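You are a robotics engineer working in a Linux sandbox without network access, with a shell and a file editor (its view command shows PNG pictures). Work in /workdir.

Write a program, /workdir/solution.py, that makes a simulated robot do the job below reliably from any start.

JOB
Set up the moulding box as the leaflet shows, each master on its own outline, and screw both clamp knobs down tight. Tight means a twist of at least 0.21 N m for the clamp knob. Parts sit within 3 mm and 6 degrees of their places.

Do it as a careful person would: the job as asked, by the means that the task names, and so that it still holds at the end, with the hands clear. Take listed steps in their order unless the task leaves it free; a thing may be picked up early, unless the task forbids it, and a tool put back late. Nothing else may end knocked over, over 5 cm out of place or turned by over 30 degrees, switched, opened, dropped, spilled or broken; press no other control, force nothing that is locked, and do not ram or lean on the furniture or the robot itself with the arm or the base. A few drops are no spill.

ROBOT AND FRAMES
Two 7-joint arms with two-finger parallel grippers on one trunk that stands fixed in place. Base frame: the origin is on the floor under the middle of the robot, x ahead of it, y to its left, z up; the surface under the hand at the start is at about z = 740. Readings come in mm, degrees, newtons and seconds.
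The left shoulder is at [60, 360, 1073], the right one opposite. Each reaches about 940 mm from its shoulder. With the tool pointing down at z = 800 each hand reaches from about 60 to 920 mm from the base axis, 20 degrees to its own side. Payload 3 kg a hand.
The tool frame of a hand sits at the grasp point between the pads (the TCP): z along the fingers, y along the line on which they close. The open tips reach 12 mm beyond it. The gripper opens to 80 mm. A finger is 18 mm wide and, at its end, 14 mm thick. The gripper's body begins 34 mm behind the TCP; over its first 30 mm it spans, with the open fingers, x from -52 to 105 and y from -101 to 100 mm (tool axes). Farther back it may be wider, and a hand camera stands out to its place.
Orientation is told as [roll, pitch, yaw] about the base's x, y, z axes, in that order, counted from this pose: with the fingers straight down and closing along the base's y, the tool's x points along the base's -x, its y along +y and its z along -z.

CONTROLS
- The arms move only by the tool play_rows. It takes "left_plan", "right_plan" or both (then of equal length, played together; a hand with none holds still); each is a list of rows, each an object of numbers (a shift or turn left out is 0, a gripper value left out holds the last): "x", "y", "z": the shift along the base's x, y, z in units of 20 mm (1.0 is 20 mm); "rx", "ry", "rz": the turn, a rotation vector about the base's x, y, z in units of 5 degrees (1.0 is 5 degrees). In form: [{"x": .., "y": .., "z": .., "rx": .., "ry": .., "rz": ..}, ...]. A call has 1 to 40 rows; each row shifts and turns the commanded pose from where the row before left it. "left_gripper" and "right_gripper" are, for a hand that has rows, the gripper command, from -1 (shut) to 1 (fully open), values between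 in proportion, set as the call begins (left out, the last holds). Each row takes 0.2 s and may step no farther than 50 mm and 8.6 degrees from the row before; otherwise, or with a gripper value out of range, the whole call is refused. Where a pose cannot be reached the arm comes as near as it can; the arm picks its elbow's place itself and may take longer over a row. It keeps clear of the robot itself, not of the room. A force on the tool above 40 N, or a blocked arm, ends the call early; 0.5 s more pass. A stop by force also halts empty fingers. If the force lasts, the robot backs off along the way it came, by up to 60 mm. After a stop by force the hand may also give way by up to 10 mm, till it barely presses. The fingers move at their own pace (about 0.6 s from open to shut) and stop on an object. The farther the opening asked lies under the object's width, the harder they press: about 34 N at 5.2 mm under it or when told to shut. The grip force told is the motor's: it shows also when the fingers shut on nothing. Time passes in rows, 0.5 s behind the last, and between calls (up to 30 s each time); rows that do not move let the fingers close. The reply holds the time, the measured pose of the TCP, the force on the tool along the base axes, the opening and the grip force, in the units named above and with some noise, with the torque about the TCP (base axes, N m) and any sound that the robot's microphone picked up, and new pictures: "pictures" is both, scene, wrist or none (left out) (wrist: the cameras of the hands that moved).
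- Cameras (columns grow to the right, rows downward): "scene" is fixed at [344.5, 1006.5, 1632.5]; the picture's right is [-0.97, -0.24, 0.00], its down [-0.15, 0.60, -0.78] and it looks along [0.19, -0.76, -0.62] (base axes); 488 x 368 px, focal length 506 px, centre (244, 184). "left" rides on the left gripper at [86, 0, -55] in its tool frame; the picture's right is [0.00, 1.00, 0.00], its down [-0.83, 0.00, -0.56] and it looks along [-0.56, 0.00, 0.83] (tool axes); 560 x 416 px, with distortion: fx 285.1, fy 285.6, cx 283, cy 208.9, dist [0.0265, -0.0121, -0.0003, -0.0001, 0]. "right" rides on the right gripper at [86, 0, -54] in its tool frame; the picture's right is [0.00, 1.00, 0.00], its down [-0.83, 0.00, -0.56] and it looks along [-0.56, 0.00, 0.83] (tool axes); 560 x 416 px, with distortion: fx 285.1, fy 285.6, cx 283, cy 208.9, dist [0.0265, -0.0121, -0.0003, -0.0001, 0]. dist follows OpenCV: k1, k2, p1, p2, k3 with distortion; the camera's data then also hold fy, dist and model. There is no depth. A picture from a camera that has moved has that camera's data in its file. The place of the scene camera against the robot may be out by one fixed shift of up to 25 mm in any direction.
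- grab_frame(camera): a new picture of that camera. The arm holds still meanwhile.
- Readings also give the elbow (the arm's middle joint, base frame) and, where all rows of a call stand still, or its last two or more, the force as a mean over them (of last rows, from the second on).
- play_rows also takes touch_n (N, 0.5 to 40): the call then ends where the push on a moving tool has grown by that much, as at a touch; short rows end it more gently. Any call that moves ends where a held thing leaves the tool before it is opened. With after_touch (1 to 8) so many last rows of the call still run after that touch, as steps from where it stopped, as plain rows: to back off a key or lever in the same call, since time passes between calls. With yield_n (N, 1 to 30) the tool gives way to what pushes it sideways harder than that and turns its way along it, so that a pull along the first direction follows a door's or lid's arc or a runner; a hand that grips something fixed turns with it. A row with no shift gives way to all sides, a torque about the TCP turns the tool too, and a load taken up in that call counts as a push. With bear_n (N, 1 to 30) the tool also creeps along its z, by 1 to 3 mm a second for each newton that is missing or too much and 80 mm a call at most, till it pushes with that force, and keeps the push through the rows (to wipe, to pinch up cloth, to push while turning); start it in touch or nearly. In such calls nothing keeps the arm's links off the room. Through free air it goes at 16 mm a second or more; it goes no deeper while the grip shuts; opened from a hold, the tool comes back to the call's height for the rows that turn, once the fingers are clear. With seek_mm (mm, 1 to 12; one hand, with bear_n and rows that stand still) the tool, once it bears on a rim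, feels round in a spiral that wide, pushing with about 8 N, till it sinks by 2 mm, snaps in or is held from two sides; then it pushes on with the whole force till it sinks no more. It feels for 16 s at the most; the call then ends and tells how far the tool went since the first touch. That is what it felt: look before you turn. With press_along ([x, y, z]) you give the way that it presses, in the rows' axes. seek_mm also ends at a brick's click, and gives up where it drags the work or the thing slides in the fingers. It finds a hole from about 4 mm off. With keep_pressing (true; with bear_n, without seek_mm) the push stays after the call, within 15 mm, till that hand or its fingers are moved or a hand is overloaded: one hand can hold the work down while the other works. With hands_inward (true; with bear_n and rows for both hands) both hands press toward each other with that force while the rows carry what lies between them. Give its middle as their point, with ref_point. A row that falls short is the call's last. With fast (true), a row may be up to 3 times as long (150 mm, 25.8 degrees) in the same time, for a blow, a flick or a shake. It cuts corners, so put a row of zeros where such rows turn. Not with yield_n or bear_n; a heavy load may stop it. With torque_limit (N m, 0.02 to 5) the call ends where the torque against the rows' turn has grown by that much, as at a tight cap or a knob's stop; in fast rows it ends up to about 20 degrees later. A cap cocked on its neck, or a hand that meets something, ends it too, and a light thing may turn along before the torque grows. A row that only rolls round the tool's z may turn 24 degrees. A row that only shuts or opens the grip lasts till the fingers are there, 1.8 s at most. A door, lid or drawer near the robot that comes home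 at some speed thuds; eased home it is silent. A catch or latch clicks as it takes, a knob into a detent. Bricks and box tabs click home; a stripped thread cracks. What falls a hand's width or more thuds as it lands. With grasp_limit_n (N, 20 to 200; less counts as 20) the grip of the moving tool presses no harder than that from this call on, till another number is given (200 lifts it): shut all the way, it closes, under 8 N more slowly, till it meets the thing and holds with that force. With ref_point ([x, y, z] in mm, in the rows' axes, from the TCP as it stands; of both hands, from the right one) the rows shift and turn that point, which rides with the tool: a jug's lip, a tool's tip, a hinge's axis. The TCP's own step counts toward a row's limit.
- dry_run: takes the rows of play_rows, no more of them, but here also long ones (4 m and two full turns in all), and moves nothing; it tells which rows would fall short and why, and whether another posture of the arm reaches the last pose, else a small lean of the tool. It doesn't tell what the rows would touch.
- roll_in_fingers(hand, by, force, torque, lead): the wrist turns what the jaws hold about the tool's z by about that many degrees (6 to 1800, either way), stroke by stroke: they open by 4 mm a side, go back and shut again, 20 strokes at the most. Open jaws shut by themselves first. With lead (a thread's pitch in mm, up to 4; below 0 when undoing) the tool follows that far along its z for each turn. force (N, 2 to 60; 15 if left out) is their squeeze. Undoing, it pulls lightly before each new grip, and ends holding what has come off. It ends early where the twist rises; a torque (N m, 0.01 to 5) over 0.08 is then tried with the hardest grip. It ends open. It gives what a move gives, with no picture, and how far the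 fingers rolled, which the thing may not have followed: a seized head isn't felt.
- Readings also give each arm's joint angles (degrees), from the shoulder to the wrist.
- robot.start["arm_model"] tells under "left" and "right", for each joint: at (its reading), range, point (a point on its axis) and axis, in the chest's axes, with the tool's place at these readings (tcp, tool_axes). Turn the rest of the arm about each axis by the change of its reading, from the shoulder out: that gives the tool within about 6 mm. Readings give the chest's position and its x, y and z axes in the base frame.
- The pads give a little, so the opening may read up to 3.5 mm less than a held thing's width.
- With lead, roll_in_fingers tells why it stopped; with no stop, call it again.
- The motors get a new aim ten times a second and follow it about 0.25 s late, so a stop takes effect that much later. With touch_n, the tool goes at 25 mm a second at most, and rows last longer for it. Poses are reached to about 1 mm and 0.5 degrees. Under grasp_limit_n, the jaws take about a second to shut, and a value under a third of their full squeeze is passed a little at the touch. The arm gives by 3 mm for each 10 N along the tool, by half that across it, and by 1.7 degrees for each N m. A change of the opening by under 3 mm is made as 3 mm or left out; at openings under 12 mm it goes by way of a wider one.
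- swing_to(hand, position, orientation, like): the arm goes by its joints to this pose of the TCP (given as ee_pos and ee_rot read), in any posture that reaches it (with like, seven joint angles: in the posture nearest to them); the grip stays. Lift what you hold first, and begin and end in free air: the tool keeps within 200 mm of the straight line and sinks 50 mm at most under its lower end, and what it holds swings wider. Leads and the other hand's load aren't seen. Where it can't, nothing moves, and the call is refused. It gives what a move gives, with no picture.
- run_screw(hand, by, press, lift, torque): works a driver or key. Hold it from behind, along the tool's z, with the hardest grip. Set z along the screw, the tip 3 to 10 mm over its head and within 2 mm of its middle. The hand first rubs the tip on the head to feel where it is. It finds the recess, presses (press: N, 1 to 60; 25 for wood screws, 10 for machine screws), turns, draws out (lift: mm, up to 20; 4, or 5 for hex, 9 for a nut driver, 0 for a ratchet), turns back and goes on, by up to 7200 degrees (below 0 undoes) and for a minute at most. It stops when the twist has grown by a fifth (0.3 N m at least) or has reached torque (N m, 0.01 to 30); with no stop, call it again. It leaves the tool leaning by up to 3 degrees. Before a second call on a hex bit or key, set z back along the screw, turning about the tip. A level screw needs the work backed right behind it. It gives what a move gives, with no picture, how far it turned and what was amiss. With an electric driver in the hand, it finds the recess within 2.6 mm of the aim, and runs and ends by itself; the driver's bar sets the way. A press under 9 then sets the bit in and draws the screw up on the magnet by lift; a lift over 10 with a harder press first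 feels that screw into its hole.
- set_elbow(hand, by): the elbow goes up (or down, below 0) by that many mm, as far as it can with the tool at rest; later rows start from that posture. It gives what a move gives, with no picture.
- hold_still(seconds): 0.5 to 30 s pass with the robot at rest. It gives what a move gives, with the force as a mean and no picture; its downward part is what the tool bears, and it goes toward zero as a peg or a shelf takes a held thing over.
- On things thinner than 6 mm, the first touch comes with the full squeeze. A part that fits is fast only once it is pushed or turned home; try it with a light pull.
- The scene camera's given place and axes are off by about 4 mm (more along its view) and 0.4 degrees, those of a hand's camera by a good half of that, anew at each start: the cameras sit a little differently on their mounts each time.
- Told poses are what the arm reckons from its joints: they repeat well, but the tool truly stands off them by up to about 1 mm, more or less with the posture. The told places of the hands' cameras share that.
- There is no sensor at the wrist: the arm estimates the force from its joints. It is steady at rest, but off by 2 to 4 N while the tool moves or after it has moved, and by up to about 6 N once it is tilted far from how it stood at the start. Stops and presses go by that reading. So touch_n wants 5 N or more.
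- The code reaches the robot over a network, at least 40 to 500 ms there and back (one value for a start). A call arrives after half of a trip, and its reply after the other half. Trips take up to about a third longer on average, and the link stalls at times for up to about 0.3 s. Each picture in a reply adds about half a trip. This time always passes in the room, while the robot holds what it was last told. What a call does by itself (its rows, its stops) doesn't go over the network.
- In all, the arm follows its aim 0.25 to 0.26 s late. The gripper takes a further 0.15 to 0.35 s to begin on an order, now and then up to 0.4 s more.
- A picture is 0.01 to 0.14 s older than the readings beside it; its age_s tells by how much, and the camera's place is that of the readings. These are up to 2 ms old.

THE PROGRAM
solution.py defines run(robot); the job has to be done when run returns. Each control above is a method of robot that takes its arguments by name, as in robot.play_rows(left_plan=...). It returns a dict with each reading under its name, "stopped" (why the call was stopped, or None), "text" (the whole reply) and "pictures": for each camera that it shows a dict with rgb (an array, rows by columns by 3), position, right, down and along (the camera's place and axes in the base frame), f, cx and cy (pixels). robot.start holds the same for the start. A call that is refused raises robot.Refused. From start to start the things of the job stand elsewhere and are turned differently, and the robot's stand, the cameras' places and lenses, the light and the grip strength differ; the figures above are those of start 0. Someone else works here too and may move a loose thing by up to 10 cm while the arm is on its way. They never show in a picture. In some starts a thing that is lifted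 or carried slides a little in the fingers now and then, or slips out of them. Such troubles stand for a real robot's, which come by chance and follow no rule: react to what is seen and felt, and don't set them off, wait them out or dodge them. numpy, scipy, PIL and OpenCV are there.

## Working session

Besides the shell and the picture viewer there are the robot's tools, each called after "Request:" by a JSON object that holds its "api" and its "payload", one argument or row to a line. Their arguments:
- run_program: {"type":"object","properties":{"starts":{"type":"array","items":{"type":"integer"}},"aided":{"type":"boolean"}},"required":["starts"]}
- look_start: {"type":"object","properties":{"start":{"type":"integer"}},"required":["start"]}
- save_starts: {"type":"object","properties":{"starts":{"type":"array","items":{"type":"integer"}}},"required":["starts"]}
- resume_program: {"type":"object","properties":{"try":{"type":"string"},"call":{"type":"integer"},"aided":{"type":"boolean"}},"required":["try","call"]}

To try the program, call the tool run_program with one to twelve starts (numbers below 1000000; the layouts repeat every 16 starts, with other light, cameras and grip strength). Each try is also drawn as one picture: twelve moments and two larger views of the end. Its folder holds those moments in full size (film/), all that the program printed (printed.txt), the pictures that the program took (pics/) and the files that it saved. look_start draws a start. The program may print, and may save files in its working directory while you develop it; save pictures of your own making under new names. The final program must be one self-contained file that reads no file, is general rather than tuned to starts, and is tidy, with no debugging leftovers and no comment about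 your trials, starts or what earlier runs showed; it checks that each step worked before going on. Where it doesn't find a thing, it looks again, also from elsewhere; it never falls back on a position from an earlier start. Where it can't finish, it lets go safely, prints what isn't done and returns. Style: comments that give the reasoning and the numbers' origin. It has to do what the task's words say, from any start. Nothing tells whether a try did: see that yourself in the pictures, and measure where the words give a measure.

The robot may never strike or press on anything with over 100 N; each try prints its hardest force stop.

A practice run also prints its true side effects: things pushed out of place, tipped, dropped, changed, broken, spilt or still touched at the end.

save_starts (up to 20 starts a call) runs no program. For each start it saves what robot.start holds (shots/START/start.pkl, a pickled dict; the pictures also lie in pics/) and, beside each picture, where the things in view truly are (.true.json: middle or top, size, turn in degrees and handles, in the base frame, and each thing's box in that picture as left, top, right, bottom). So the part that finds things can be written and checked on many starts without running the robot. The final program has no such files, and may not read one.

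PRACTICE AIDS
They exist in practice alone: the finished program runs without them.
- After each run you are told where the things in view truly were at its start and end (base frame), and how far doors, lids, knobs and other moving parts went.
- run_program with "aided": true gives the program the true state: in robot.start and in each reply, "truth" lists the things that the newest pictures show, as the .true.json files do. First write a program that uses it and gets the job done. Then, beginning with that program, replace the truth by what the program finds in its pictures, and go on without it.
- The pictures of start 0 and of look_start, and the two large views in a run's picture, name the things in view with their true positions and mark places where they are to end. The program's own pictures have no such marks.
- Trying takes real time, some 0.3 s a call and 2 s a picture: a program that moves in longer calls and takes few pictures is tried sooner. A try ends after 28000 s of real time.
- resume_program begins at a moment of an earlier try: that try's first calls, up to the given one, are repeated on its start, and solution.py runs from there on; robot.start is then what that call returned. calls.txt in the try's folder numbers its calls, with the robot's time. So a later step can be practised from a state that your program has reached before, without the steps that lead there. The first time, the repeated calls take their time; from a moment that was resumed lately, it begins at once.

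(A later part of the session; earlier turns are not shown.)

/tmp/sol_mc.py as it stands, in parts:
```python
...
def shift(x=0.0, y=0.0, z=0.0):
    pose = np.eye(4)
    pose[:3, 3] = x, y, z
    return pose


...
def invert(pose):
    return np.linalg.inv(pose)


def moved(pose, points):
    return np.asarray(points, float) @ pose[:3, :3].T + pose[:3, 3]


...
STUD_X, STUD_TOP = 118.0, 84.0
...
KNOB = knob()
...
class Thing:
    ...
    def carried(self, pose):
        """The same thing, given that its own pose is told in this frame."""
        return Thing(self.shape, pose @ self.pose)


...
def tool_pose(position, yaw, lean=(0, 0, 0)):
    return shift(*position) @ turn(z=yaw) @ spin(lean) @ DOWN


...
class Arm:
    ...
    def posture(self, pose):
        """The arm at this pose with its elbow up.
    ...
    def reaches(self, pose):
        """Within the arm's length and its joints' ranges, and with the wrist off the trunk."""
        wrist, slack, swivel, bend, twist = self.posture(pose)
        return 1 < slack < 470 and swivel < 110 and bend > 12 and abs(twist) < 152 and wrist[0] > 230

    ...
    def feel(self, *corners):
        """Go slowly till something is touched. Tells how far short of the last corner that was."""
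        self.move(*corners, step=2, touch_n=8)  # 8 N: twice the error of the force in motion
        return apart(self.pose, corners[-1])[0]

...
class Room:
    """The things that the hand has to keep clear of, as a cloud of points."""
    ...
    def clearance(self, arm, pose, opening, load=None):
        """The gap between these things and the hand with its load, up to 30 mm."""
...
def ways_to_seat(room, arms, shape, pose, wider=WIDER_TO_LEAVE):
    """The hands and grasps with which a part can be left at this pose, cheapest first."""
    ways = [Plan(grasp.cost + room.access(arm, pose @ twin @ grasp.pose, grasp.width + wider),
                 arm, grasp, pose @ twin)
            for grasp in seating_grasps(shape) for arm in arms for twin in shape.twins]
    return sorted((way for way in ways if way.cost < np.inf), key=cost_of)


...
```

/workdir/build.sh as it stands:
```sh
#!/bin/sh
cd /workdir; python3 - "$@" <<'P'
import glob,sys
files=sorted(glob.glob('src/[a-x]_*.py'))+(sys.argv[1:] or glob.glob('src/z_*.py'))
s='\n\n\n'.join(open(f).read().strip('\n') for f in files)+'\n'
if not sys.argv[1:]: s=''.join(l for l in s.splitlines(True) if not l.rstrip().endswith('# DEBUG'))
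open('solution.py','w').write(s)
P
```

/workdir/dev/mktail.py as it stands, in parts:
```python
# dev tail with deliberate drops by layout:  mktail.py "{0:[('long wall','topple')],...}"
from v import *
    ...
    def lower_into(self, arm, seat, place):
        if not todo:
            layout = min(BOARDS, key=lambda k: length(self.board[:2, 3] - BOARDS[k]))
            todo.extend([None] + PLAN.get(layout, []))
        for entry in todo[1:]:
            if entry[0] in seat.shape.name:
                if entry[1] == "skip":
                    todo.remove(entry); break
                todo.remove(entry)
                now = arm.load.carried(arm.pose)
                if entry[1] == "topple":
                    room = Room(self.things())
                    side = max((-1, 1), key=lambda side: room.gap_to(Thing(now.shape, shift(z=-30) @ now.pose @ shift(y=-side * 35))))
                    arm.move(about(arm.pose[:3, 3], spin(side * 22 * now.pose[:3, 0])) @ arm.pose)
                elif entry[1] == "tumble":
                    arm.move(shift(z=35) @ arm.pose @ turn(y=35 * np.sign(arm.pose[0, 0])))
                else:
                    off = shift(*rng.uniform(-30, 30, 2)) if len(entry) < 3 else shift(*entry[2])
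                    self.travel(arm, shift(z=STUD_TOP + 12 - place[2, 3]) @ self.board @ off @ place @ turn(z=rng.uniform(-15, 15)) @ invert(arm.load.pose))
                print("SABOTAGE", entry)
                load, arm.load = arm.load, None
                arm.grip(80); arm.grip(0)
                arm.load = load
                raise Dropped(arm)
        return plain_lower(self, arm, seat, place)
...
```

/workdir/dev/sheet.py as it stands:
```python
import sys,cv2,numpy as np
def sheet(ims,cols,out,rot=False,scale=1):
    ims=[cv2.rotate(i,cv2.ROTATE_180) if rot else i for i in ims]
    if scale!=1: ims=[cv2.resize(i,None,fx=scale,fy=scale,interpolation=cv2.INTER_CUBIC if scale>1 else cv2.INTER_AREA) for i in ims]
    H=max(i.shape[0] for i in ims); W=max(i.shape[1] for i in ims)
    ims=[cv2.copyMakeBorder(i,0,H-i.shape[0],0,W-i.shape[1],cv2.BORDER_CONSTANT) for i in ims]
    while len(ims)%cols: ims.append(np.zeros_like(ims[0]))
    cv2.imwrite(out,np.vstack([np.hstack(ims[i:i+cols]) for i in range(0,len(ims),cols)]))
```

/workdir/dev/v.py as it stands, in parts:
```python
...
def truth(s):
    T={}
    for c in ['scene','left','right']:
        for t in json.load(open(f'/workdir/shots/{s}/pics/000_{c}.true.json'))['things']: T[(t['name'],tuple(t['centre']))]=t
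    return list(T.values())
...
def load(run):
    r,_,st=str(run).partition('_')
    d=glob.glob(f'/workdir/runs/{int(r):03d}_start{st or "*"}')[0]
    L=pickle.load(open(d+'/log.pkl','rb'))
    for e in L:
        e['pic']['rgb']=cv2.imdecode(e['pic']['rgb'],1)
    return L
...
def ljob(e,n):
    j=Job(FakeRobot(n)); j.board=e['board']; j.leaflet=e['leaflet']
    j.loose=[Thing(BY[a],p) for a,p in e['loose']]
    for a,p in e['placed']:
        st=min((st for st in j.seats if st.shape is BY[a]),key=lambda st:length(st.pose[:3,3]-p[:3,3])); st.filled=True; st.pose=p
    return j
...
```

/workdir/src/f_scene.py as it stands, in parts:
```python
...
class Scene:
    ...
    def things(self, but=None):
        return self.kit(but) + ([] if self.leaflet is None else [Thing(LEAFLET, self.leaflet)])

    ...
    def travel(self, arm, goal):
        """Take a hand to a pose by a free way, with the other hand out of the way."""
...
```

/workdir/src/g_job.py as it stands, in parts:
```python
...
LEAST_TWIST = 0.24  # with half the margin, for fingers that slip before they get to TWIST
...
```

```bash
cd /workdir/dev; cat t64.py; grep -v " ok" /tmp/mc1.txt | head -20 | cut -c1-220; python3 - <<'E'
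from v import *
for s in range(16):
    T=truth(s); b=[t for t in T if t['name']=='moulding board'][0]; print(s,b['centre'][:2],b['yaw'],[t['centre'][:2] for t in T if 'knob' in t['name']])
E
```

```text
# offline: plan whole jobs on shuffled layouts
from t22 import *
import io,contextlib
rng=np.random.default_rng(int(sys.argv[1]))
base={}
for rep in range(int(sys.argv[2])):
    s=int(rng.integers(16))
    if s not in base:
        with contextlib.redirect_stdout(io.StringIO()): base[s]=mkjob(s)
    j0=base[s]; j=Job(FakeRobot(s)); j.leaflet,j.table,j.surveyed=j0.leaflet,j0.table,True; j.inspect=lambda *a:None; j.views_round=lambda *a:None
    leaf=Room([Thing(LEAFLET,j.leaflet)])
    while True:
        j.board=shift(*rng.uniform(-40,40,2))@j0.board@turn(z=rng.normal(0,12)+180*rng.integers(2)+90*(rng.random()<.1))
        b=Thing(BOARD,j.board)
        if leaf.gap_to(b)>25 and from_edge(j.table,b.corners)>0 and j.board[0,3]<800: break
    j.loose=[]
    shapes=[seat.shape for seat in j.seats]; src=list(j0.loose)
    for sh in sorted(shapes,key=lambda s:-s.radius):
        o=next((t for t in src if t.shape is sh),None)
        if o: src.remove(o)
        for k in range(2000):
            if sh in WALLS and o: p=shift(*rng.normal(0,15+k/10,2))@o.pose@turn(z=rng.normal(0,8))
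            else: p=shift(rng.uniform(400,935),j.board[1,3]+rng.uniform(-420,330 if sh is STRAP else 150),TABLE)@turn(z=rng.uniform(0,360))
            t=Thing(sh,p)
            if from_edge(j.table,t.corners)>5 and min(length((a.shoulder-t.middle)[:2]) for a in j.arms)<885 and Room(j.things()).gap_to(t)>24 and moved(invert(j.leaflet),t.corners)[:,1].max()<30: break
        j.loose.append(t)
    fake(j,False); t0=time.time(); out=io.StringIO(); err=''
    with contextlib.redirect_stdout(out):
        try:
            for k in range(40):
                if j.advance(): break
            else: err='LOOP'
        except Trouble as e:
            err='FAIL %s'%e
            for t in j.lost: err+=' at %s yaw %.0f leaf %s gap %.0f'%(t.middle.round(),heading(t.pose),moved(invert(j.leaflet),t.middle).round(),Room(j.things()).gap_to(t))
    print(rep,s,show(j.board),'board-leaf %.0f'%leaf.gap_to(b),'setdowns',out.getvalue().count('SET DOWN'),'NOSCREW' if 'NO SCREW' in out.getvalue() else '',err,'cpu %.0f'%(time.time()-t0),flush=True)
    if err: pickle.dump((s,j.board,j.leaflet,j.table,[(t.shape.name,t.pose) for t in j.loose],[(t.shape.name,t.pose) for t in j.lost],[(t.shape.name,t.pose) for t in j.seats if t.filled]),open('/tmp/mc_%s_%d.pkl'%(sys.argv[1],rep),'wb'))
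0 7 [695.0 20.5 740.0] rpy [0.0 0.0 71.4] board-leaf 62 setdowns 0   cpu 27
1 12 [637.2 75.0 740.0] rpy [0.0 0.0 83.3] board-leaf 140 setdowns 1   cpu 37
2 9 [709.0 209.0 740.0] rpy [0.0 0.0 96.8] board-leaf 102 setdowns 1   cpu 29
3 12 [631.4 122.1 740.0] rpy [0.0 0.0 -101.5] board-leaf 133 setdowns 2   cpu 160
4 0 [582.0 7.5 740.0] rpy [0.0 0.0 -92.0] board-leaf 199 setdowns 0   cpu 39
5 9 [679.7 225.9 740.0] rpy [0.0 0.0 106.6] board-leaf 109 setdowns 1   cpu 33
6 7 [623.9 57.4 740.0] rpy [0.0 0.0 87.3] board-leaf 175 setdowns 0   cpu 33
7 15 [645.7 115.5 740.0] rpy [0.0 0.0 -0.2] board-leaf 79 setdowns 1   cpu 34
8 10 [755.0 -90.5 740.0] rpy [0.0 0.0 109.6] board-leaf 46 setdowns 0   cpu 23
9 0 [637.7 -17.2 740.0] rpy [0.0 0.0 78.5] board-leaf 136 setdowns 0   cpu 36
10 15 [673.8 136.0 740.0] rpy [0.0 0.0 -7.0] board-leaf 44 setdowns 0   cpu 32
11 3 [628.3 208.4 740.0] rpy [0.0 0.0 46.1] board-leaf 69 setdowns 0   cpu 24
12 7 [665.6 28.0 740.0] rpy [0.0 0.0 70.6] board-leaf 90 setdowns 1   cpu 64
13 8 [740.9 -26.7 740.0] rpy [0.0 0.0 65.7] board-leaf 31 setdowns 1   cpu 61
14 4 [705.4 120.5 740.0] rpy [0.0 0.0 -81.1] board-leaf 90 setdowns 1   cpu 45
15 10 [769.3 -111.0 740.0] rpy [0.0 0.0 92.4] board-leaf 59 setdowns 2   cpu 47
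16 2 [733.0 118.9 740.0] rpy [0.0 0.0 -90.8] board-leaf 77 setdowns 1   cpu 44
17 0 [588.9 27.9 740.0] rpy [0.0 0.0 63.9] board-leaf 154 setdowns 0   cpu 35
18 9 [663.0 217.9 740.0] rpy [0.0 0.0 -105.8] board-leaf 148 setdowns 1   cpu 50
19 1 [620.2 45.7 740.0] rpy [0.0 0.0 82.4] board-leaf 72 setdowns 0   cpu 48
0 [611.0, 3.0] -99.0 [[794.0, -170.0], [928.0, -202.0]]
1 [653.0, 40.0] -93.0 [[490.0, -40.0], [508.0, -290.0]]
2 [698.0, 80.0] -90.0 [[544.0, -45.0], [822.0, -105.0]]
3 [635.0, 177.0] -117.0 [[771.0, -140.0], [521.0, -69.0]]
4 [722.0, 141.0] -86.0 [[804.0, -92.0], [541.0, -48.0]]
5 [737.0, 46.0] 88.0 [[549.0, 75.0], [650.0, -309.0]]
6 [688.0, 110.0] -86.0 [[726.0, -192.0], [630.0, -250.0]]
7 [659.0, 49.0] -93.0 [[518.0, -328.0], [778.0, -27.0]]
8 [714.0, -28.0] -94.0 [[571.0, -264.0], [629.0, -259.0]]
9 [671.0, 199.0] 86.0 [[533.0, -217.0], [656.0, -95.0]]
10 [792.0, -112.0] 93.0 [[633.0, -409.0], [676.0, -241.0]]
11 [764.0, 177.0] -90.0 [[617.0, -155.0], [812.0, -85.0]]
12 [664.0, 85.0] -102.0 [[818.0, -148.0], [658.0, -204.0]]
13 [593.0, 49.0] -91.0 [[441.0, -128.0], [546.0, -307.0]]
14 [606.0, 114.0] -89.0 [[572.0, -120.0]]
15 [656.0, 121.0] -8.0 [[651.0, -102.0], [708.0, -14.0]]
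```

```bash
cd /workdir/dev; export OMP_NUM_THREADS=1; grep FAIL /tmp/mc1.txt | cut -c1-250; cat > t68.py <<'E'
from v import *
np.set_printoptions(suppress=True,linewidth=200,legacy="1.25",precision=1)
for k in (29,43,48,70):
    s,board,leaflet,table,loose,lost,filled=pickle.load(open(f'/tmp/mc_1_{k}.pkl','rb'))
    j=ljob(dict(board=board,leaflet=leaflet,loose=loose,placed=filled),s); j.table=table
    for seat in j.steps[4]:
        if seat.filled: continue
        p=j.board@seat.pose; room=Room(j.things())
        print(k,'seat',p[:3,3],'in leaflet',moved(invert(leaflet),p[:3,3]),'ways',len(ways_to_seat(room,j.arms,KNOB,p)))
        for arm in j.arms:
            r=[(arm.reaches(tool_pose(p[:3,3]+(0,0,15),y)),arm.reaches(tool_pose(p[:3,3]+(0,0,105),y)),round(arm.posture(tool_pose(p[:3,3]+(0,0,15),y)).slack),round(room.clearance(arm,tool_pose(p[:3,3]+(0,0,15),y),39))) for y in range(0,360,60)]
            print('    ',arm.hand,r)
E
python3 t68.py
```

```text
29 10 [762.3 -126.7 740.0] rpy [0.0 0.0 -81.9] board-leaf 63 setdowns 1  FAIL no hand can get at the clamp knob at [863.  21. 748.] yaw 28 leaf [ 49. -73.   8.] gap 31 cpu 34
43 10 [789.7 -121.3 740.0] rpy [0.0 0.0 86.4] board-leaf 42 setdowns 1  FAIL no hand can get at the clamp knob at [611. -19. 748.] yaw 110 leaf [ 142. -311.    8.] gap 95 cpu 17
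48 11 [760.3 179.1 740.0] rpy [0.0 0.0 -72.3] board-leaf 76 setdowns 4  FAIL no hand can get at the clamp knob at [898. 138. 748.] yaw 77 leaf [ 53. -48.   8.] gap 28 cpu 64
70 5 [705.0 20.0 740.0] rpy [0.0 0.0 -13.6] board-leaf 34 setdowns 1  FAIL no hand can get at the clamp knob at [846. 146. 748.] yaw -79 leaf [-107.  -65.    8.] gap 48 cpu 20
29 seat [745.6  -9.9 815.5] in leaflet [ 104.5 -181.5   75.5] ways 186
     left [(True, True, 28, 10), (True, True, 28, 10), (False, False, 28, 11), (True, True, 28, 10), (True, True, 28, 10), (True, True, 28, 11)]
     right [(True, True, 37, 10), (True, True, 37, 10), (True, True, 37, 11), (True, True, 37, 10), (False, False, 37, 10), (True, True, 37, 11)]
43 seat [797.1  -3.5 815.5] in leaflet [  87.1 -132.6   75.5] ways 0
     left [(False, False, -15, 10), (False, False, -15, 11), (False, False, -15, 10), (False, False, -15, 10), (False, False, -15, 11), (False, False, -15, 10)]
     right [(False, False, -12, 10), (False, False, -12, 11), (False, False, -12, 10), (False, False, -12, 10), (False, False, -12, 11), (False, False, -12, 10)]
48 seat [796.3  66.7 815.5] in leaflet [ 118.7 -154.2   75.5] ways 90
     left [(True, True, 14, 10), (True, True, 14, 10), (False, False, 14, 11), (True, True, 14, 10), (True, True, 14, 10), (True, True, 14, 11)]
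     right [(False, False, -44, 10), (False, False, -44, 10), (False, False, -44, 11), (False, False, -44, 10), (False, False, -44, 10), (False, False, -44, 11)]
70 seat [819.8  -7.6 815.5] in leaflet [ 47.  -91.3  75.5] ways 0
     left [(False, False, -38, 11), (False, False, -38, 10), (False, False, -38, 10), (False, False, -38, 11), (False, False, -38, 10), (False, False, -38, 10)]
     right [(False, False, -31, 11), (False, False, -31, 10), (False, False, -31, 10), (False, False, -31, 11), (False, False, -31, 10), (False, False, -31, 10)]
```

```bash
cd /workdir/dev; python3 - <<'E'
s=open('mktail.py').read()
s=s.replace('''                now = arm.load.carried(arm.pose)
''','''                if entry[1] == "miss":
                    at = self.board @ place @ shift(*entry[2]) @ invert(arm.load.pose)
                    self.travel(arm, shift(z=STUD_TOP + 12 - place[2, 3]) @ at)
                    arm.feel(shift(z=-3) @ at)
                    print("SABOTAGE", entry)
                    return True
                now = arm.load.carried(arm.pose)
''')
open('mktail.py','w').write(s)
E
python3 mktail.py "{11:[('long','miss',(6,0))],12:[('long','miss',(-9,0))],13:[('long','skip'),('long','miss',(0,4))],14:[('end','miss',(6,0))],15:[('end','miss',(0,5))],0:[('frog','miss',(0,5))],1:[('heart','miss',(5,0))],2:[('strap','miss',(6,0))],3:[('strap','miss',(0,7))],4:[('knob','miss',(4,0))],5:[('butterfly','miss',(0,-5)),('end','skip'),('end','miss',(-5,0))],6:[('long','miss',(0,-4))]}"; cd ..; ./build.sh dev/tail2.py; python3 -c "import solution"
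```

```text
(no output)
```

Request:
{"api": "run_program", "payload": {
  "starts": [331,332,333,334,335,336,337,338,339,340,341,342],
  "aided": true
}}

```text
start 331: the program ran to its end; ended at 1077 s after 333 calls; force stops 0; side effects: none; picture: runs/024_start331/film.png
truly, at the start (base frame, mm): moulding board middle [764.0, 177.0, 782.0], turned -90.0 degrees; frog master middle [754.0, -150.0, 749.0], turned 81.0 degrees; heart master middle [638.0, 222.0, 749.0], turned 82.0 degrees; butterfly master middle [687.0, -205.0, 749.0], turned -47.0 degrees; long wall middle [750.0, 487.0, 762.0], turned -101.0 degrees; end wall middle [616.0, 462.0, 762.0], turned -88.0 degrees; clamp strap middle [643.0, 357.0, 745.0], turned 92.0 degrees; long wall middle [844.0, 519.0, 762.0], turned -71.0 degrees; end wall middle [557.0, 462.0, 762.0], turned -78.0 degrees; clamp strap middle [745.0, -41.0, 745.0], turned 103.0 degrees; clamp knob middle [617.0, -155.0, 748.0], turned -176.0 degrees; clamp knob middle [812.0, -85.0, 748.0], turned 123.0 degrees; case lid middle [748.0, -510.0, 770.0], turned -90.0 degrees
truly, at the end (base frame, mm): moulding board middle [764.0, 177.0, 782.0], turned -90.0 degrees; frog master middle [765.0, 232.0, 768.0], turned -90.0 degrees; heart master middle [762.0, 178.0, 768.0], turned -89.0 degrees; butterfly master middle [763.0, 123.0, 768.0], turned -92.0 degrees; long wall middle [725.0, 177.0, 776.0], turned -90.0 degrees; end wall middle [765.0, 90.0, 776.0], turned 0.0 degrees; clamp strap middle [765.0, 62.0, 803.0], turned -90.0 degrees; long wall middle [803.0, 178.0, 776.0], turned -90.0 degrees; end wall middle [763.0, 266.0, 776.0], turned 0.0 degrees; clamp strap middle [764.0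, 293.0, 803.0], turned 90.0 degrees; clamp knob middle [764.0, 295.0, 816.0], turned -167.0 degrees; clamp knob middle [764.0, 59.0, 816.0], turned 69.0 degrees; chubby brush middle [558.0, -540.0, 746.0], turned -87.0 degrees; chubby brush middle [606.0, -540.0, 746.0], turned -92.0 degrees
undone 0 troubles 1

start 332: the program ran to its end; ended at 1063 s after 331 calls; force stops 0; side effects: none; picture: runs/024_start332/film.png
truly, at the start (base frame, mm): moulding board middle [664.0, 85.0, 782.0], turned -102.0 degrees; frog master middle [522.0, -239.0, 749.0], turned 57.0 degrees; heart master middle [504.0, 19.0, 749.0], turned 29.0 degrees; butterfly master middle [479.0, 175.0, 749.0], turned -157.0 degrees; long wall middle [626.0, 372.0, 762.0], turned -112.0 degrees; end wall middle [447.0, 389.0, 762.0], turned -97.0 degrees; clamp strap middle [475.0, 258.0, 745.0], turned 160.0 degrees; long wall middle [773.0, 386.0, 762.0], turned -116.0 degrees; end wall middle [525.0, 403.0, 762.0], turned -120.0 degrees; clamp strap middle [448.0, -134.0, 745.0], turned -103.0 degrees; clamp knob middle [818.0, -147.0, 748.0], turned 154.0 degrees; clamp knob middle [658.0, -204.0, 748.0], turned 104.0 degrees
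truly, at the end (base frame, mm): moulding board middle [662.0, 86.0, 782.0], turned -99.0 degrees; frog master middle [671.0, 138.0, 768.0], turned -99.0 degrees; heart master middle [659.0, 87.0, 768.0], turned -99.0 degrees; butterfly master middle [652.0, 33.0, 768.0], turned -99.0 degrees; long wall middle [623.0, 92.0, 776.0], turned -99.0 degrees; end wall middle [648.0, -1.0, 776.0], turned -9.0 degrees; clamp strap middle [680.0, 200.0, 803.0], turned 81.0 degrees; long wall middle [700.0, 79.0, 776.0], turned -99.0 degrees; end wall middle [676.0, 173.0, 776.0], turned 171.0 degrees; clamp strap middle [643.0, -28.0, 803.0], turned -98.0 degrees; clamp knob middle [680.0, 202.0, 816.0], turned 58.0 degrees; clamp knob middle [643.0, -31.0, 816.0], turned 121.0 degrees; chubby brush middle [458.0, -590.0, 746.0], turned -87.0 degrees; chubby brush middle [506.0, -590.0, 746.0], turned -92.0 degrees; case lid middle [648.0, -560.0, 770.0], turned -90.0 degrees; paint pack middle [538.0, 830.0, 748.0], turned -85.0 degrees
undone 0 troubles 1

start 333: the program ran to its end; ended at 899 s after 254 calls; force stops 0; side effects: none; picture: runs/024_start333/film.png
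truly, at the start (base frame, mm): moulding board middle [593.0, 49.0, 782.0], turned -91.0 degrees; frog master middle [724.0, -161.0, 749.0], turned 85.0 degrees; heart master middle [416.0, 1.0, 749.0], turned 131.0 degrees; butterfly master middle [482.0, 23.0, 749.0], turned -74.0 degrees; long wall middle [720.0, 278.0, 762.0], turned -81.0 degrees; end wall middle [447.0, 340.0, 762.0], turned -91.0 degrees; clamp strap middle [452.0, 203.0, 745.0], turned -91.0 degrees; long wall middle [579.0, 364.0, 762.0], turned -78.0 degrees; end wall middle [500.0, 313.0, 762.0], turned -93.0 degrees; clamp strap middle [614.0, -203.0, 745.0], turned 65.0 degrees; clamp knob middle [441.0, -128.0, 748.0], turned 157.0 degrees; clamp knob middle [546.0, -307.0, 748.0], turned -100.0 degrees; leaflet middle [891.0, -27.0, 873.0], turned -97.0 degrees
truly, at the end (base frame, mm): moulding board middle [592.0, 50.0, 782.0], turned -90.0 degrees; frog master middle [593.0, 104.0, 768.0], turned -90.0 degrees; heart master middle [589.0, 51.0, 768.0], turned -91.0 degrees; butterfly master middle [590.0, -5.0, 768.0], turned -90.0 degrees; long wall middle [631.0, 50.0, 776.0], turned -90.0 degrees; end wall middle [592.0, -37.0, 776.0], turned 180.0 degrees; clamp strap middle [591.0, -66.0, 803.0], turned -90.0 degrees; long wall middle [553.0, 50.0, 776.0], turned -90.0 degrees; end wall middle [592.0, 138.0, 776.0], turned 0.0 degrees; clamp strap middle [592.0, 165.0, 803.0], turned 90.0 degrees; clamp knob middle [592.0, 168.0, 816.0], turned 129.0 degrees; clamp knob middle [591.0, -68.0, 816.0], turned -50.0 degrees; chubby brush middle [408.0, -690.0, 746.0], turned -87.0 degrees; chubby brush middle [456.0, -690.0, 746.0], turned -92.0 degrees; case lid middle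 [598.0, -660.0, 770.0], turned -90.0 degrees
undone 0 troubles 0

start 334: the program ran to its end; ended at 1178 s after 527 calls; force stops 0; side effects: mb end0 on the floor; picture: runs/024_start334/film.png
truly, at the start (base frame, mm): moulding board middle [606.0, 114.0, 782.0], turned -89.0 degrees; frog master middle [413.0, -130.0, 749.0], turned 37.0 degrees; heart master middle [676.0, -264.0, 749.0], turned 15.0 degrees; butterfly master middle [793.0, -178.0, 749.0], turned -103.0 degrees; long wall middle [622.0, 409.0, 762.0], turned -89.0 degrees; end wall middle [522.0, 407.0, 762.0], turned -83.0 degrees; clamp strap middle [789.0, 75.0, 745.0], turned -100.0 degrees; long wall middle [756.0, 402.0, 762.0], turned -83.0 degrees; end wall middle [575.0, 404.0, 762.0], turned -82.0 degrees; clamp strap middle [459.0, 328.0, 745.0], turned 176.0 degrees; clamp knob middle [572.0, -121.0, 748.0], turned -173.0 degrees; clamp knob middle [525.0, -261.0, 748.0], turned 46.0 degrees
truly, at the end (base frame, mm): moulding board middle [605.0, 115.0, 782.0], turned -90.0 degrees; frog master middle [606.0, 169.0, 768.0], turned -90.0 degrees; heart master middle [602.0, 116.0, 768.0], turned -93.0 degrees; butterfly master middle [603.0, 61.0, 768.0], turned -94.0 degrees; long wall middle [565.0, 116.0, 776.0], turned -91.0 degrees; clamp strap middle [789.0, 75.0, 745.0], turned -100.0 degrees; long wall middle [702.0, -170.0, 762.0], turned 60.0 degrees; end wall middle [495.0, 195.0, 745.0], turned -82.0 degrees; clamp strap middle [606.0, 231.0, 800.0], turned 90.0 degrees; clamp knob middle [561.0, -128.0, 748.0], turned -165.0 degrees; clamp knob middle [525.0, -261.0, 748.0], turned 46.0 degrees; chubby brush middle [458.0, -590.0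, 746.0], turned -87.0 degrees; chubby brush middle [506.0, -590.0, 746.0], turned -92.0 degrees; case lid middle [648.0, -560.0, 770.0], turned -90.0 degrees
undone 7 troubles 7

start 335: the program ran to its end; ended at 1137 s after 324 calls; force stops 0; side effects: none; picture: runs/024_start335/film.png
truly, at the start (base frame, mm): moulding board middle [656.0, 121.0, 782.0], turned -8.0 degrees; frog master middle [638.0, -170.0, 749.0], turned -86.0 degrees; heart master middle [902.0, -231.0, 749.0], turned -79.0 degrees; butterfly master middle [800.0, -36.0, 749.0], turned 44.0 degrees; long wall middle [657.0, 412.0, 762.0], turned -100.0 degrees; end wall middle [547.0, 289.0, 762.0], turned -81.0 degrees; clamp strap middle [479.0, 317.0, 745.0], turned -54.0 degrees; long wall middle [725.0, 419.0, 762.0], turned -99.0 degrees; end wall middle [600.0, 315.0, 762.0], turned -99.0 degrees; clamp strap middle [746.0, -223.0, 745.0], turned -69.0 degrees; clamp knob middle [651.0, -102.0, 748.0], turned 85.0 degrees; clamp knob middle [708.0, -14.0, 748.0], turned -105.0 degrees
truly, at the end (base frame, mm): moulding board middle [652.0, 121.0, 782.0], turned -8.0 degrees; frog master middle [599.0, 129.0, 768.0], turned -9.0 degrees; heart master middle [651.0, 118.0, 768.0], turned -9.0 degrees; butterfly master middle [706.0, 112.0, 768.0], turned -10.0 degrees; long wall middle [647.0, 83.0, 776.0], turned -8.0 degrees; end wall middle [739.0, 110.0, 776.0], turned -98.0 degrees; clamp strap middle [766.0, 106.0, 803.0], turned -8.0 degrees; long wall middle [658.0, 160.0, 776.0], turned -8.0 degrees; end wall middle [565.0, 133.0, 776.0], turned -98.0 degrees; clamp strap middle [538.0, 137.0, 803.0], turned 173.0 degrees; clamp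 knob middle [769.0, 105.0, 816.0], turned 149.0 degrees; clamp knob middle [535.0, 137.0, 816.0], turned -28.0 degrees; chubby brush middle [508.0, -640.0, 746.0], turned -87.0 degrees; chubby brush middle [556.0, -640.0, 746.0], turned -92.0 degrees; case lid middle [698.0, -610.0, 770.0], turned -90.0 degrees
undone 0 troubles 2

start 336: the program ran to its end; ended at 1194 s after 354 calls; force stops 0; side effects: none; picture: runs/024_start336/film.png
truly, at the start (base frame, mm): moulding board middle [611.0, 3.0, 782.0], turned -99.0 degrees; frog master middle [647.0, -378.0, 749.0], turned -129.0 degrees; heart master middle [888.0, -273.0, 749.0], turned 2.0 degrees; butterfly master middle [518.0, -271.0, 749.0], turned -138.0 degrees; long wall middle [798.0, 220.0, 762.0], turned -95.0 degrees; end wall middle [655.0, 270.0, 762.0], turned -88.0 degrees; clamp strap middle [478.0, 99.0, 745.0], turned -102.0 degrees; long wall middle [724.0, 320.0, 762.0], turned -94.0 degrees; end wall middle [517.0, 281.0, 762.0], turned -110.0 degrees; clamp strap middle [717.0, -219.0, 745.0], turned -159.0 degrees; clamp knob middle [794.0, -170.0, 748.0], turned 156.0 degrees; clamp knob middle [928.0, -202.0, 748.0], turned 2.0 degrees
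truly, at the end (base frame, mm): moulding board middle [608.0, 3.0, 782.0], turned -99.0 degrees; frog master middle [618.0, 57.0, 768.0], turned -99.0 degrees; heart master middle [605.0, 4.0, 768.0], turned -99.0 degrees; butterfly master middle [598.0, -51.0, 768.0], turned -99.0 degrees; long wall middle [647.0, -3.0, 776.0], turned -99.0 degrees; end wall middle [595.0, -84.0, 776.0], turned -9.0 degrees; clamp strap middle [627.0, 118.0, 803.0], turned 82.0 degrees; long wall middle [570.0, 9.0, 776.0], turned -99.0 degrees; end wall middle [622.0, 90.0, 776.0], turned -9.0 degrees; clamp strap middle [590.0, -111.0, 803.0], turned -99.0 degrees; clamp knob middle [589.0, -113.0, 816.0], turned -178.0 degrees; clamp knob middle [626.0, 120.0, 816.0], turned 45.0 degrees; chubby brush middle [508.0, -690.0, 746.0], turned -87.0 degrees; chubby brush middle [556.0, -690.0, 746.0], turned -92.0 degrees; paint pack middle [588.0, 730.0, 748.0], turned -85.0 degrees; case lid middle [698.0, -660.0, 770.0], turned -90.0 degrees
undone 0 troubles 1

start 337: the program ran to its end; ended at 1208 s after 376 calls; force stops 0; side effects: none; picture: runs/024_start337/film.png
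truly, at the start (base frame, mm): moulding board middle [653.0, 40.0, 782.0], turned -93.0 degrees; frog master middle [669.0, -237.0, 749.0], turned -36.0 degrees; heart master middle [512.0, -212.0, 749.0], turned -4.0 degrees; butterfly master middle [830.0, -203.0, 749.0], turned 126.0 degrees; long wall middle [625.0, 382.0, 762.0], turned -76.0 degrees; end wall middle [488.0, 381.0, 762.0], turned -69.0 degrees; clamp strap middle [501.0, 128.0, 745.0], turned 110.0 degrees; long wall middle [723.0, 343.0, 762.0], turned -88.0 degrees; end wall middle [571.0, 361.0, 762.0], turned -91.0 degrees; clamp strap middle [523.0, 261.0, 745.0], turned 101.0 degrees; clamp knob middle [490.0, -40.0, 748.0], turned -152.0 degrees; leaflet middle [895.0, 78.0, 873.0], turned -81.0 degrees
truly, at the end (base frame, mm): moulding board middle [647.0, 40.0, 782.0], turned -96.0 degrees; frog master middle [653.0, 94.0, 768.0], turned -96.0 degrees; heart master middle [644.0, 41.0, 768.0], turned -96.0 degrees; butterfly master middle [641.0, -14.0, 768.0], turned -96.0 degrees; long wall middle [686.0, 37.0, 776.0], turned -95.0 degrees; end wall middle [655.0, 128.0, 776.0], turned -6.0 degrees; clamp strap middle [636.0, -75.0, 803.0], turned -96.0 degrees; long wall middle [608.0, 44.0, 776.0], turned -96.0 degrees; end wall middle [638.0, -47.0, 776.0], turned -5.0 degrees; clamp strap middle [658.0, 155.0, 803.0], turned 85.0 degrees; clamp knob middle [658.0, 158.0, 816.0], turned 125.0 degrees; clamp knob middle [635.0, -77.0, 816.0], turned -173.0 degrees; chubby brush middle [458.0, -640.0, 746.0], turned -87.0 degrees; chubby brush middle [506.0, -640.0, 746.0], turned -92.0 degrees; case lid middle [648.0, -610.0, 770.0], turned -90.0 degrees
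undone 0 troubles 3

start 338: the program ran to its end; ended at 1032 s after 300 calls; force stops 0; side effects: none; picture: runs/024_start338/film.png
truly, at the start (base frame, mm): moulding board middle [698.0, 80.0, 782.0], turned -90.0 degrees; frog master middle [597.0, -130.0, 749.0], turned 74.0 degrees; heart master middle [809.0, 87.0, 749.0], turned 179.0 degrees; butterfly master middle [542.0, 47.0, 749.0], turned -38.0 degrees; long wall middle [652.0, 409.0, 762.0], turned -93.0 degrees; end wall middle [479.0, 377.0, 762.0], turned -90.0 degrees; clamp strap middle [505.0, 172.0, 745.0], turned -144.0 degrees; long wall middle [708.0, 423.0, 762.0], turned -92.0 degrees; end wall middle [581.0, 282.0, 762.0], turned -110.0 degrees; clamp strap middle [549.0, -303.0, 745.0], turned -115.0 degrees; clamp knob middle [544.0, -45.0, 748.0], turned 28.0 degrees; clamp knob middle [822.0, -105.0, 748.0], turned 55.0 degrees; leaflet middle [978.0, 151.0, 873.0], turned -86.0 degrees
truly, at the end (base frame, mm): moulding board middle [695.0, 80.0, 782.0], turned -89.0 degrees; frog master middle [696.0, 133.0, 768.0], turned -89.0 degrees; heart master middle [693.0, 80.0, 768.0], turned -89.0 degrees; butterfly master middle [695.0, 26.0, 768.0], turned -89.0 degrees; long wall middle [656.0, 79.0, 776.0], turned -89.0 degrees; end wall middle [697.0, -8.0, 776.0], turned 1.0 degrees; clamp strap middle [694.0, 195.0, 803.0], turned 91.0 degrees; long wall middle [734.0, 80.0, 776.0], turned -89.0 degrees; end wall middle [694.0, 168.0, 776.0], turned 1.0 degrees; clamp strap middle [697.0, -36.0, 803.0], turned -89.0 degrees; clamp knob middle [693.0, 198.0, 816.0], turned -50.0 degrees; clamp knob middle [697.0, -38.0, 816.0], turned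 -50.0 degrees; chubby brush middle [508.0, -640.0, 746.0], turned -87.0 degrees; chubby brush middle [556.0, -640.0, 746.0], turned -92.0 degrees; paint pack middle [588.0, 780.0, 748.0], turned -85.0 degrees; case lid middle [698.0, -610.0, 770.0], turned -90.0 degrees
undone 0 troubles 1

start 339: the program ran to its end; ended at 999 s after 304 calls; force stops 0; side effects: none; picture: runs/024_start339/film.png
truly, at the start (base frame, mm): moulding board middle [635.0, 178.0, 782.0], turned -117.0 degrees; frog master middle [624.0, -74.0, 749.0], turned 31.0 degrees; heart master middle [552.0, -135.0, 749.0], turned -178.0 degrees; butterfly master middle [424.0, 262.0, 749.0], turned -147.0 degrees; long wall middle [624.0, 534.0, 762.0], turned -85.0 degrees; end wall middle [481.0, 508.0, 762.0], turned -71.0 degrees; clamp strap middle [445.0, 353.0, 745.0], turned 63.0 degrees; long wall middle [688.0, 533.0, 762.0], turned -91.0 degrees; end wall middle [576.0, 516.0, 762.0], turned -80.0 degrees; clamp strap middle [459.0, -131.0, 745.0], turned -88.0 degrees; clamp knob middle [771.0, -140.0, 748.0], turned -151.0 degrees; clamp knob middle [521.0, -69.0, 748.0], turned -81.0 degrees; leaflet middle [923.0, 122.0, 873.0], turned -100.0 degrees
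truly, at the end (base frame, mm): moulding board middle [633.0, 178.0, 782.0], turned -117.0 degrees; frog master middle [659.0, 225.0, 768.0], turned -117.0 degrees; heart master middle [631.0, 180.0, 768.0], turned -118.0 degrees; butterfly master middle [607.0, 130.0, 768.0], turned -117.0 degrees; long wall middle [669.0, 160.0, 776.0], turned -117.0 degrees; end wall middle [594.0, 99.0, 776.0], turned -27.0 degrees; clamp strap middle [581.0, 75.0, 803.0], turned -117.0 degrees; long wall middle [599.0, 195.0, 776.0], turned -117.0 degrees; end wall middle [674.0, 256.0, 776.0], turned -27.0 degrees; clamp strap middle [686.0, 280.0, 803.0], turned 63.0 degrees; clamp knob middle [580.0, 73.0, 816.0], turned -133.0 degrees; clamp knob middle [687.0, 283.0, 816.0], turned -137.0 degrees; chubby brush middle [458.0, -540.0, 746.0], turned -87.0 degrees; chubby brush middle [506.0, -540.0, 746.0], turned -92.0 degrees; case lid middle [648.0, -510.0, 770.0], turned -90.0 degrees; paint pack middle [538.0, 880.0, 748.0], turned -85.0 degrees
undone 0 troubles 1

start 340: the program ran to its end; ended at 1140 s after 327 calls; force stops 0; side effects: none; picture: runs/024_start340/film.png
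truly, at the start (base frame, mm): moulding board middle [722.0, 141.0, 782.0], turned -86.0 degrees; frog master middle [627.0, -197.0, 749.0], turned 49.0 degrees; heart master middle [752.0, -157.0, 749.0], turned -128.0 degrees; butterfly master middle [793.0, -260.0, 749.0], turned 34.0 degrees; long wall middle [689.0, 432.0, 762.0], turned -91.0 degrees; end wall middle [540.0, 456.0, 762.0], turned -102.0 degrees; clamp strap middle [514.0, 84.0, 745.0], turned 145.0 degrees; long wall middle [798.0, 467.0, 762.0], turned -111.0 degrees; end wall middle [586.0, 435.0, 762.0], turned -95.0 degrees; clamp strap middle [576.0, 274.0, 745.0], turned 159.0 degrees; clamp knob middle [804.0, -92.0, 748.0], turned 8.0 degrees; clamp knob middle [541.0, -48.0, 748.0], turned 152.0 degrees
truly, at the end (base frame, mm): moulding board middle [722.0, 141.0, 782.0], turned -86.0 degrees; frog master middle [719.0, 195.0, 768.0], turned -86.0 degrees; heart master middle [719.0, 142.0, 768.0], turned -87.0 degrees; butterfly master middle [723.0, 88.0, 768.0], turned -86.0 degrees; long wall middle [683.0, 139.0, 776.0], turned -86.0 degrees; end wall middle [727.0, 54.0, 776.0], turned 4.0 degrees; clamp strap middle [729.0, 26.0, 803.0], turned -86.0 degrees; long wall middle [761.0, 144.0, 776.0], turned 94.0 degrees; end wall middle [717.0, 229.0, 776.0], turned 4.0 degrees; clamp strap middle [715.0, 257.0, 803.0], turned 94.0 degrees; clamp knob middle [729.0, 24.0, 816.0], turned 11.0 degrees; clamp knob middle [714.0, 259.0, 816.0], turned 12.0 degrees; chubby brush middle [508.0, -590.0, 746.0], turned -87.0 degrees; chubby brush middle [556.0, -590.0, 746.0], turned -92.0 degrees; case lid middle [698.0, -560.0, 770.0], turned -90.0 degrees; paint pack middle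 [588.0, 830.0, 748.0], turned -85.0 degrees
undone 0 troubles 1

start 341: the program ran to its end; ended at 1070 s after 336 calls; force stops 0; side effects: none; picture: runs/024_start341/film.png
truly, at the start (base frame, mm): moulding board middle [737.0, 46.0, 782.0], turned 88.0 degrees; frog master middle [566.0, -296.0, 749.0], turned 23.0 degrees; heart master middle [551.0, -210.0, 749.0], turned -34.0 degrees; butterfly master middle [848.0, -202.0, 749.0], turned 113.0 degrees; long wall middle [690.0, 428.0, 762.0], turned -78.0 degrees; end wall middle [556.0, 387.0, 762.0], turned -115.0 degrees; clamp strap middle [590.0, -124.0, 745.0], turned 46.0 degrees; long wall middle [799.0, 407.0, 762.0], turned -127.0 degrees; end wall middle [636.0, 350.0, 762.0], turned -89.0 degrees; clamp strap middle [578.0, -24.0, 745.0], turned 151.0 degrees; clamp knob middle [549.0, 75.0, 748.0], turned -165.0 degrees; clamp knob middle [650.0, -309.0, 748.0], turned -64.0 degrees; case lid middle [698.0, -610.0, 770.0], turned -90.0 degrees
truly, at the end (base frame, mm): moulding board middle [735.0, 46.0, 782.0], turned 89.0 degrees; frog master middle [733.0, -8.0, 768.0], turned 89.0 degrees; heart master middle [738.0, 45.0, 768.0], turned 88.0 degrees; butterfly master middle [744.0, 99.0, 772.0], turned 88.0 degrees; long wall middle [774.0, 45.0, 776.0], turned -91.0 degrees; end wall middle [733.0, -42.0, 776.0], turned 179.0 degrees; clamp strap middle [738.0, 161.0, 803.0], turned 89.0 degrees; long wall middle [696.0, 47.0, 776.0], turned 89.0 degrees; end wall middle [737.0, 134.0, 776.0], turned -1.0 degrees; clamp strap middle [733.0, -70.0, 803.0], turned -92.0 degrees; clamp knob middle [737.0, 164.0, 816.0], turned -169.0 degrees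; clamp knob middle [732.0, -72.0, 816.0], turned 5.0 degrees; chubby brush middle [508.0, -640.0, 746.0], turned -87.0 degrees; chubby brush middle [556.0, -640.0, 746.0], turned -92.0 degrees; case lid middle [698.0, -610.0, 770.0], turned -90.0 degrees
undone 1 troubles 4

start 342: the program ran to its end; ended at 717 s after 313 calls; force stops 0; side effects: none; picture: runs/024_start342/film.png
truly, at the start (base frame, mm): moulding board middle [688.0, 110.0, 782.0], turned -86.0 degrees; frog master middle [515.0, -279.0, 749.0], turned 169.0 degrees; heart master middle [468.0, -100.0, 749.0], turned 78.0 degrees; butterfly master middle [650.0, -123.0, 749.0], turned -66.0 degrees; long wall middle [645.0, 428.0, 762.0], turned -79.0 degrees; end wall middle [469.0, 357.0, 762.0], turned -73.0 degrees; clamp strap middle [561.0, -143.0, 745.0], turned 17.0 degrees; long wall middle [744.0, 450.0, 762.0], turned -89.0 degrees; end wall middle [587.0, 359.0, 762.0], turned -104.0 degrees; clamp strap middle [529.0, 41.0, 745.0], turned 144.0 degrees; clamp knob middle [726.0, -192.0, 748.0], turned 56.0 degrees; clamp knob middle [630.0, -251.0, 748.0], turned 168.0 degrees; leaflet middle [893.0, 132.0, 873.0], turned -88.0 degrees; case lid middle [648.0, -560.0, 770.0], turned -90.0 degrees
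truly, at the end (base frame, mm): moulding board middle [688.0, 110.0, 782.0], turned -86.0 degrees; frog master middle [686.0, 164.0, 768.0], turned -86.0 degrees; heart master middle [685.0, 110.0, 768.0], turned -86.0 degrees; butterfly master middle [690.0, 56.0, 768.0], turned -87.0 degrees; long wall middle [633.0, 106.0, 764.0], turned -86.0 degrees; end wall middle [469.0, 357.0, 762.0], turned -73.0 degrees; long wall middle [523.0, 158.0, 762.0], turned -60.0 degrees; end wall middle [587.0, 359.0, 762.0], turned -104.0 degrees; clamp strap middle [529.0, 41.0, 745.0], turned 144.0 degrees; clamp knob middle [726.0, -192.0, 748.0], turned 56.0 degrees; clamp knob middle [630.0, -251.0, 748.0], turned 168.0 degrees; chubby brush middle [458.0, -590.0, 746.0], turned -87.0 degrees; chubby brush middle [506.0, -590.0, 746.0], turned -92.0 degrees; case lid middle [648.0, -560.0, 770.0], turned -90.0 degrees; paint pack middle [538.0, 830.0, 748.0], turned -85.0 degrees
undone 8 troubles 8
```

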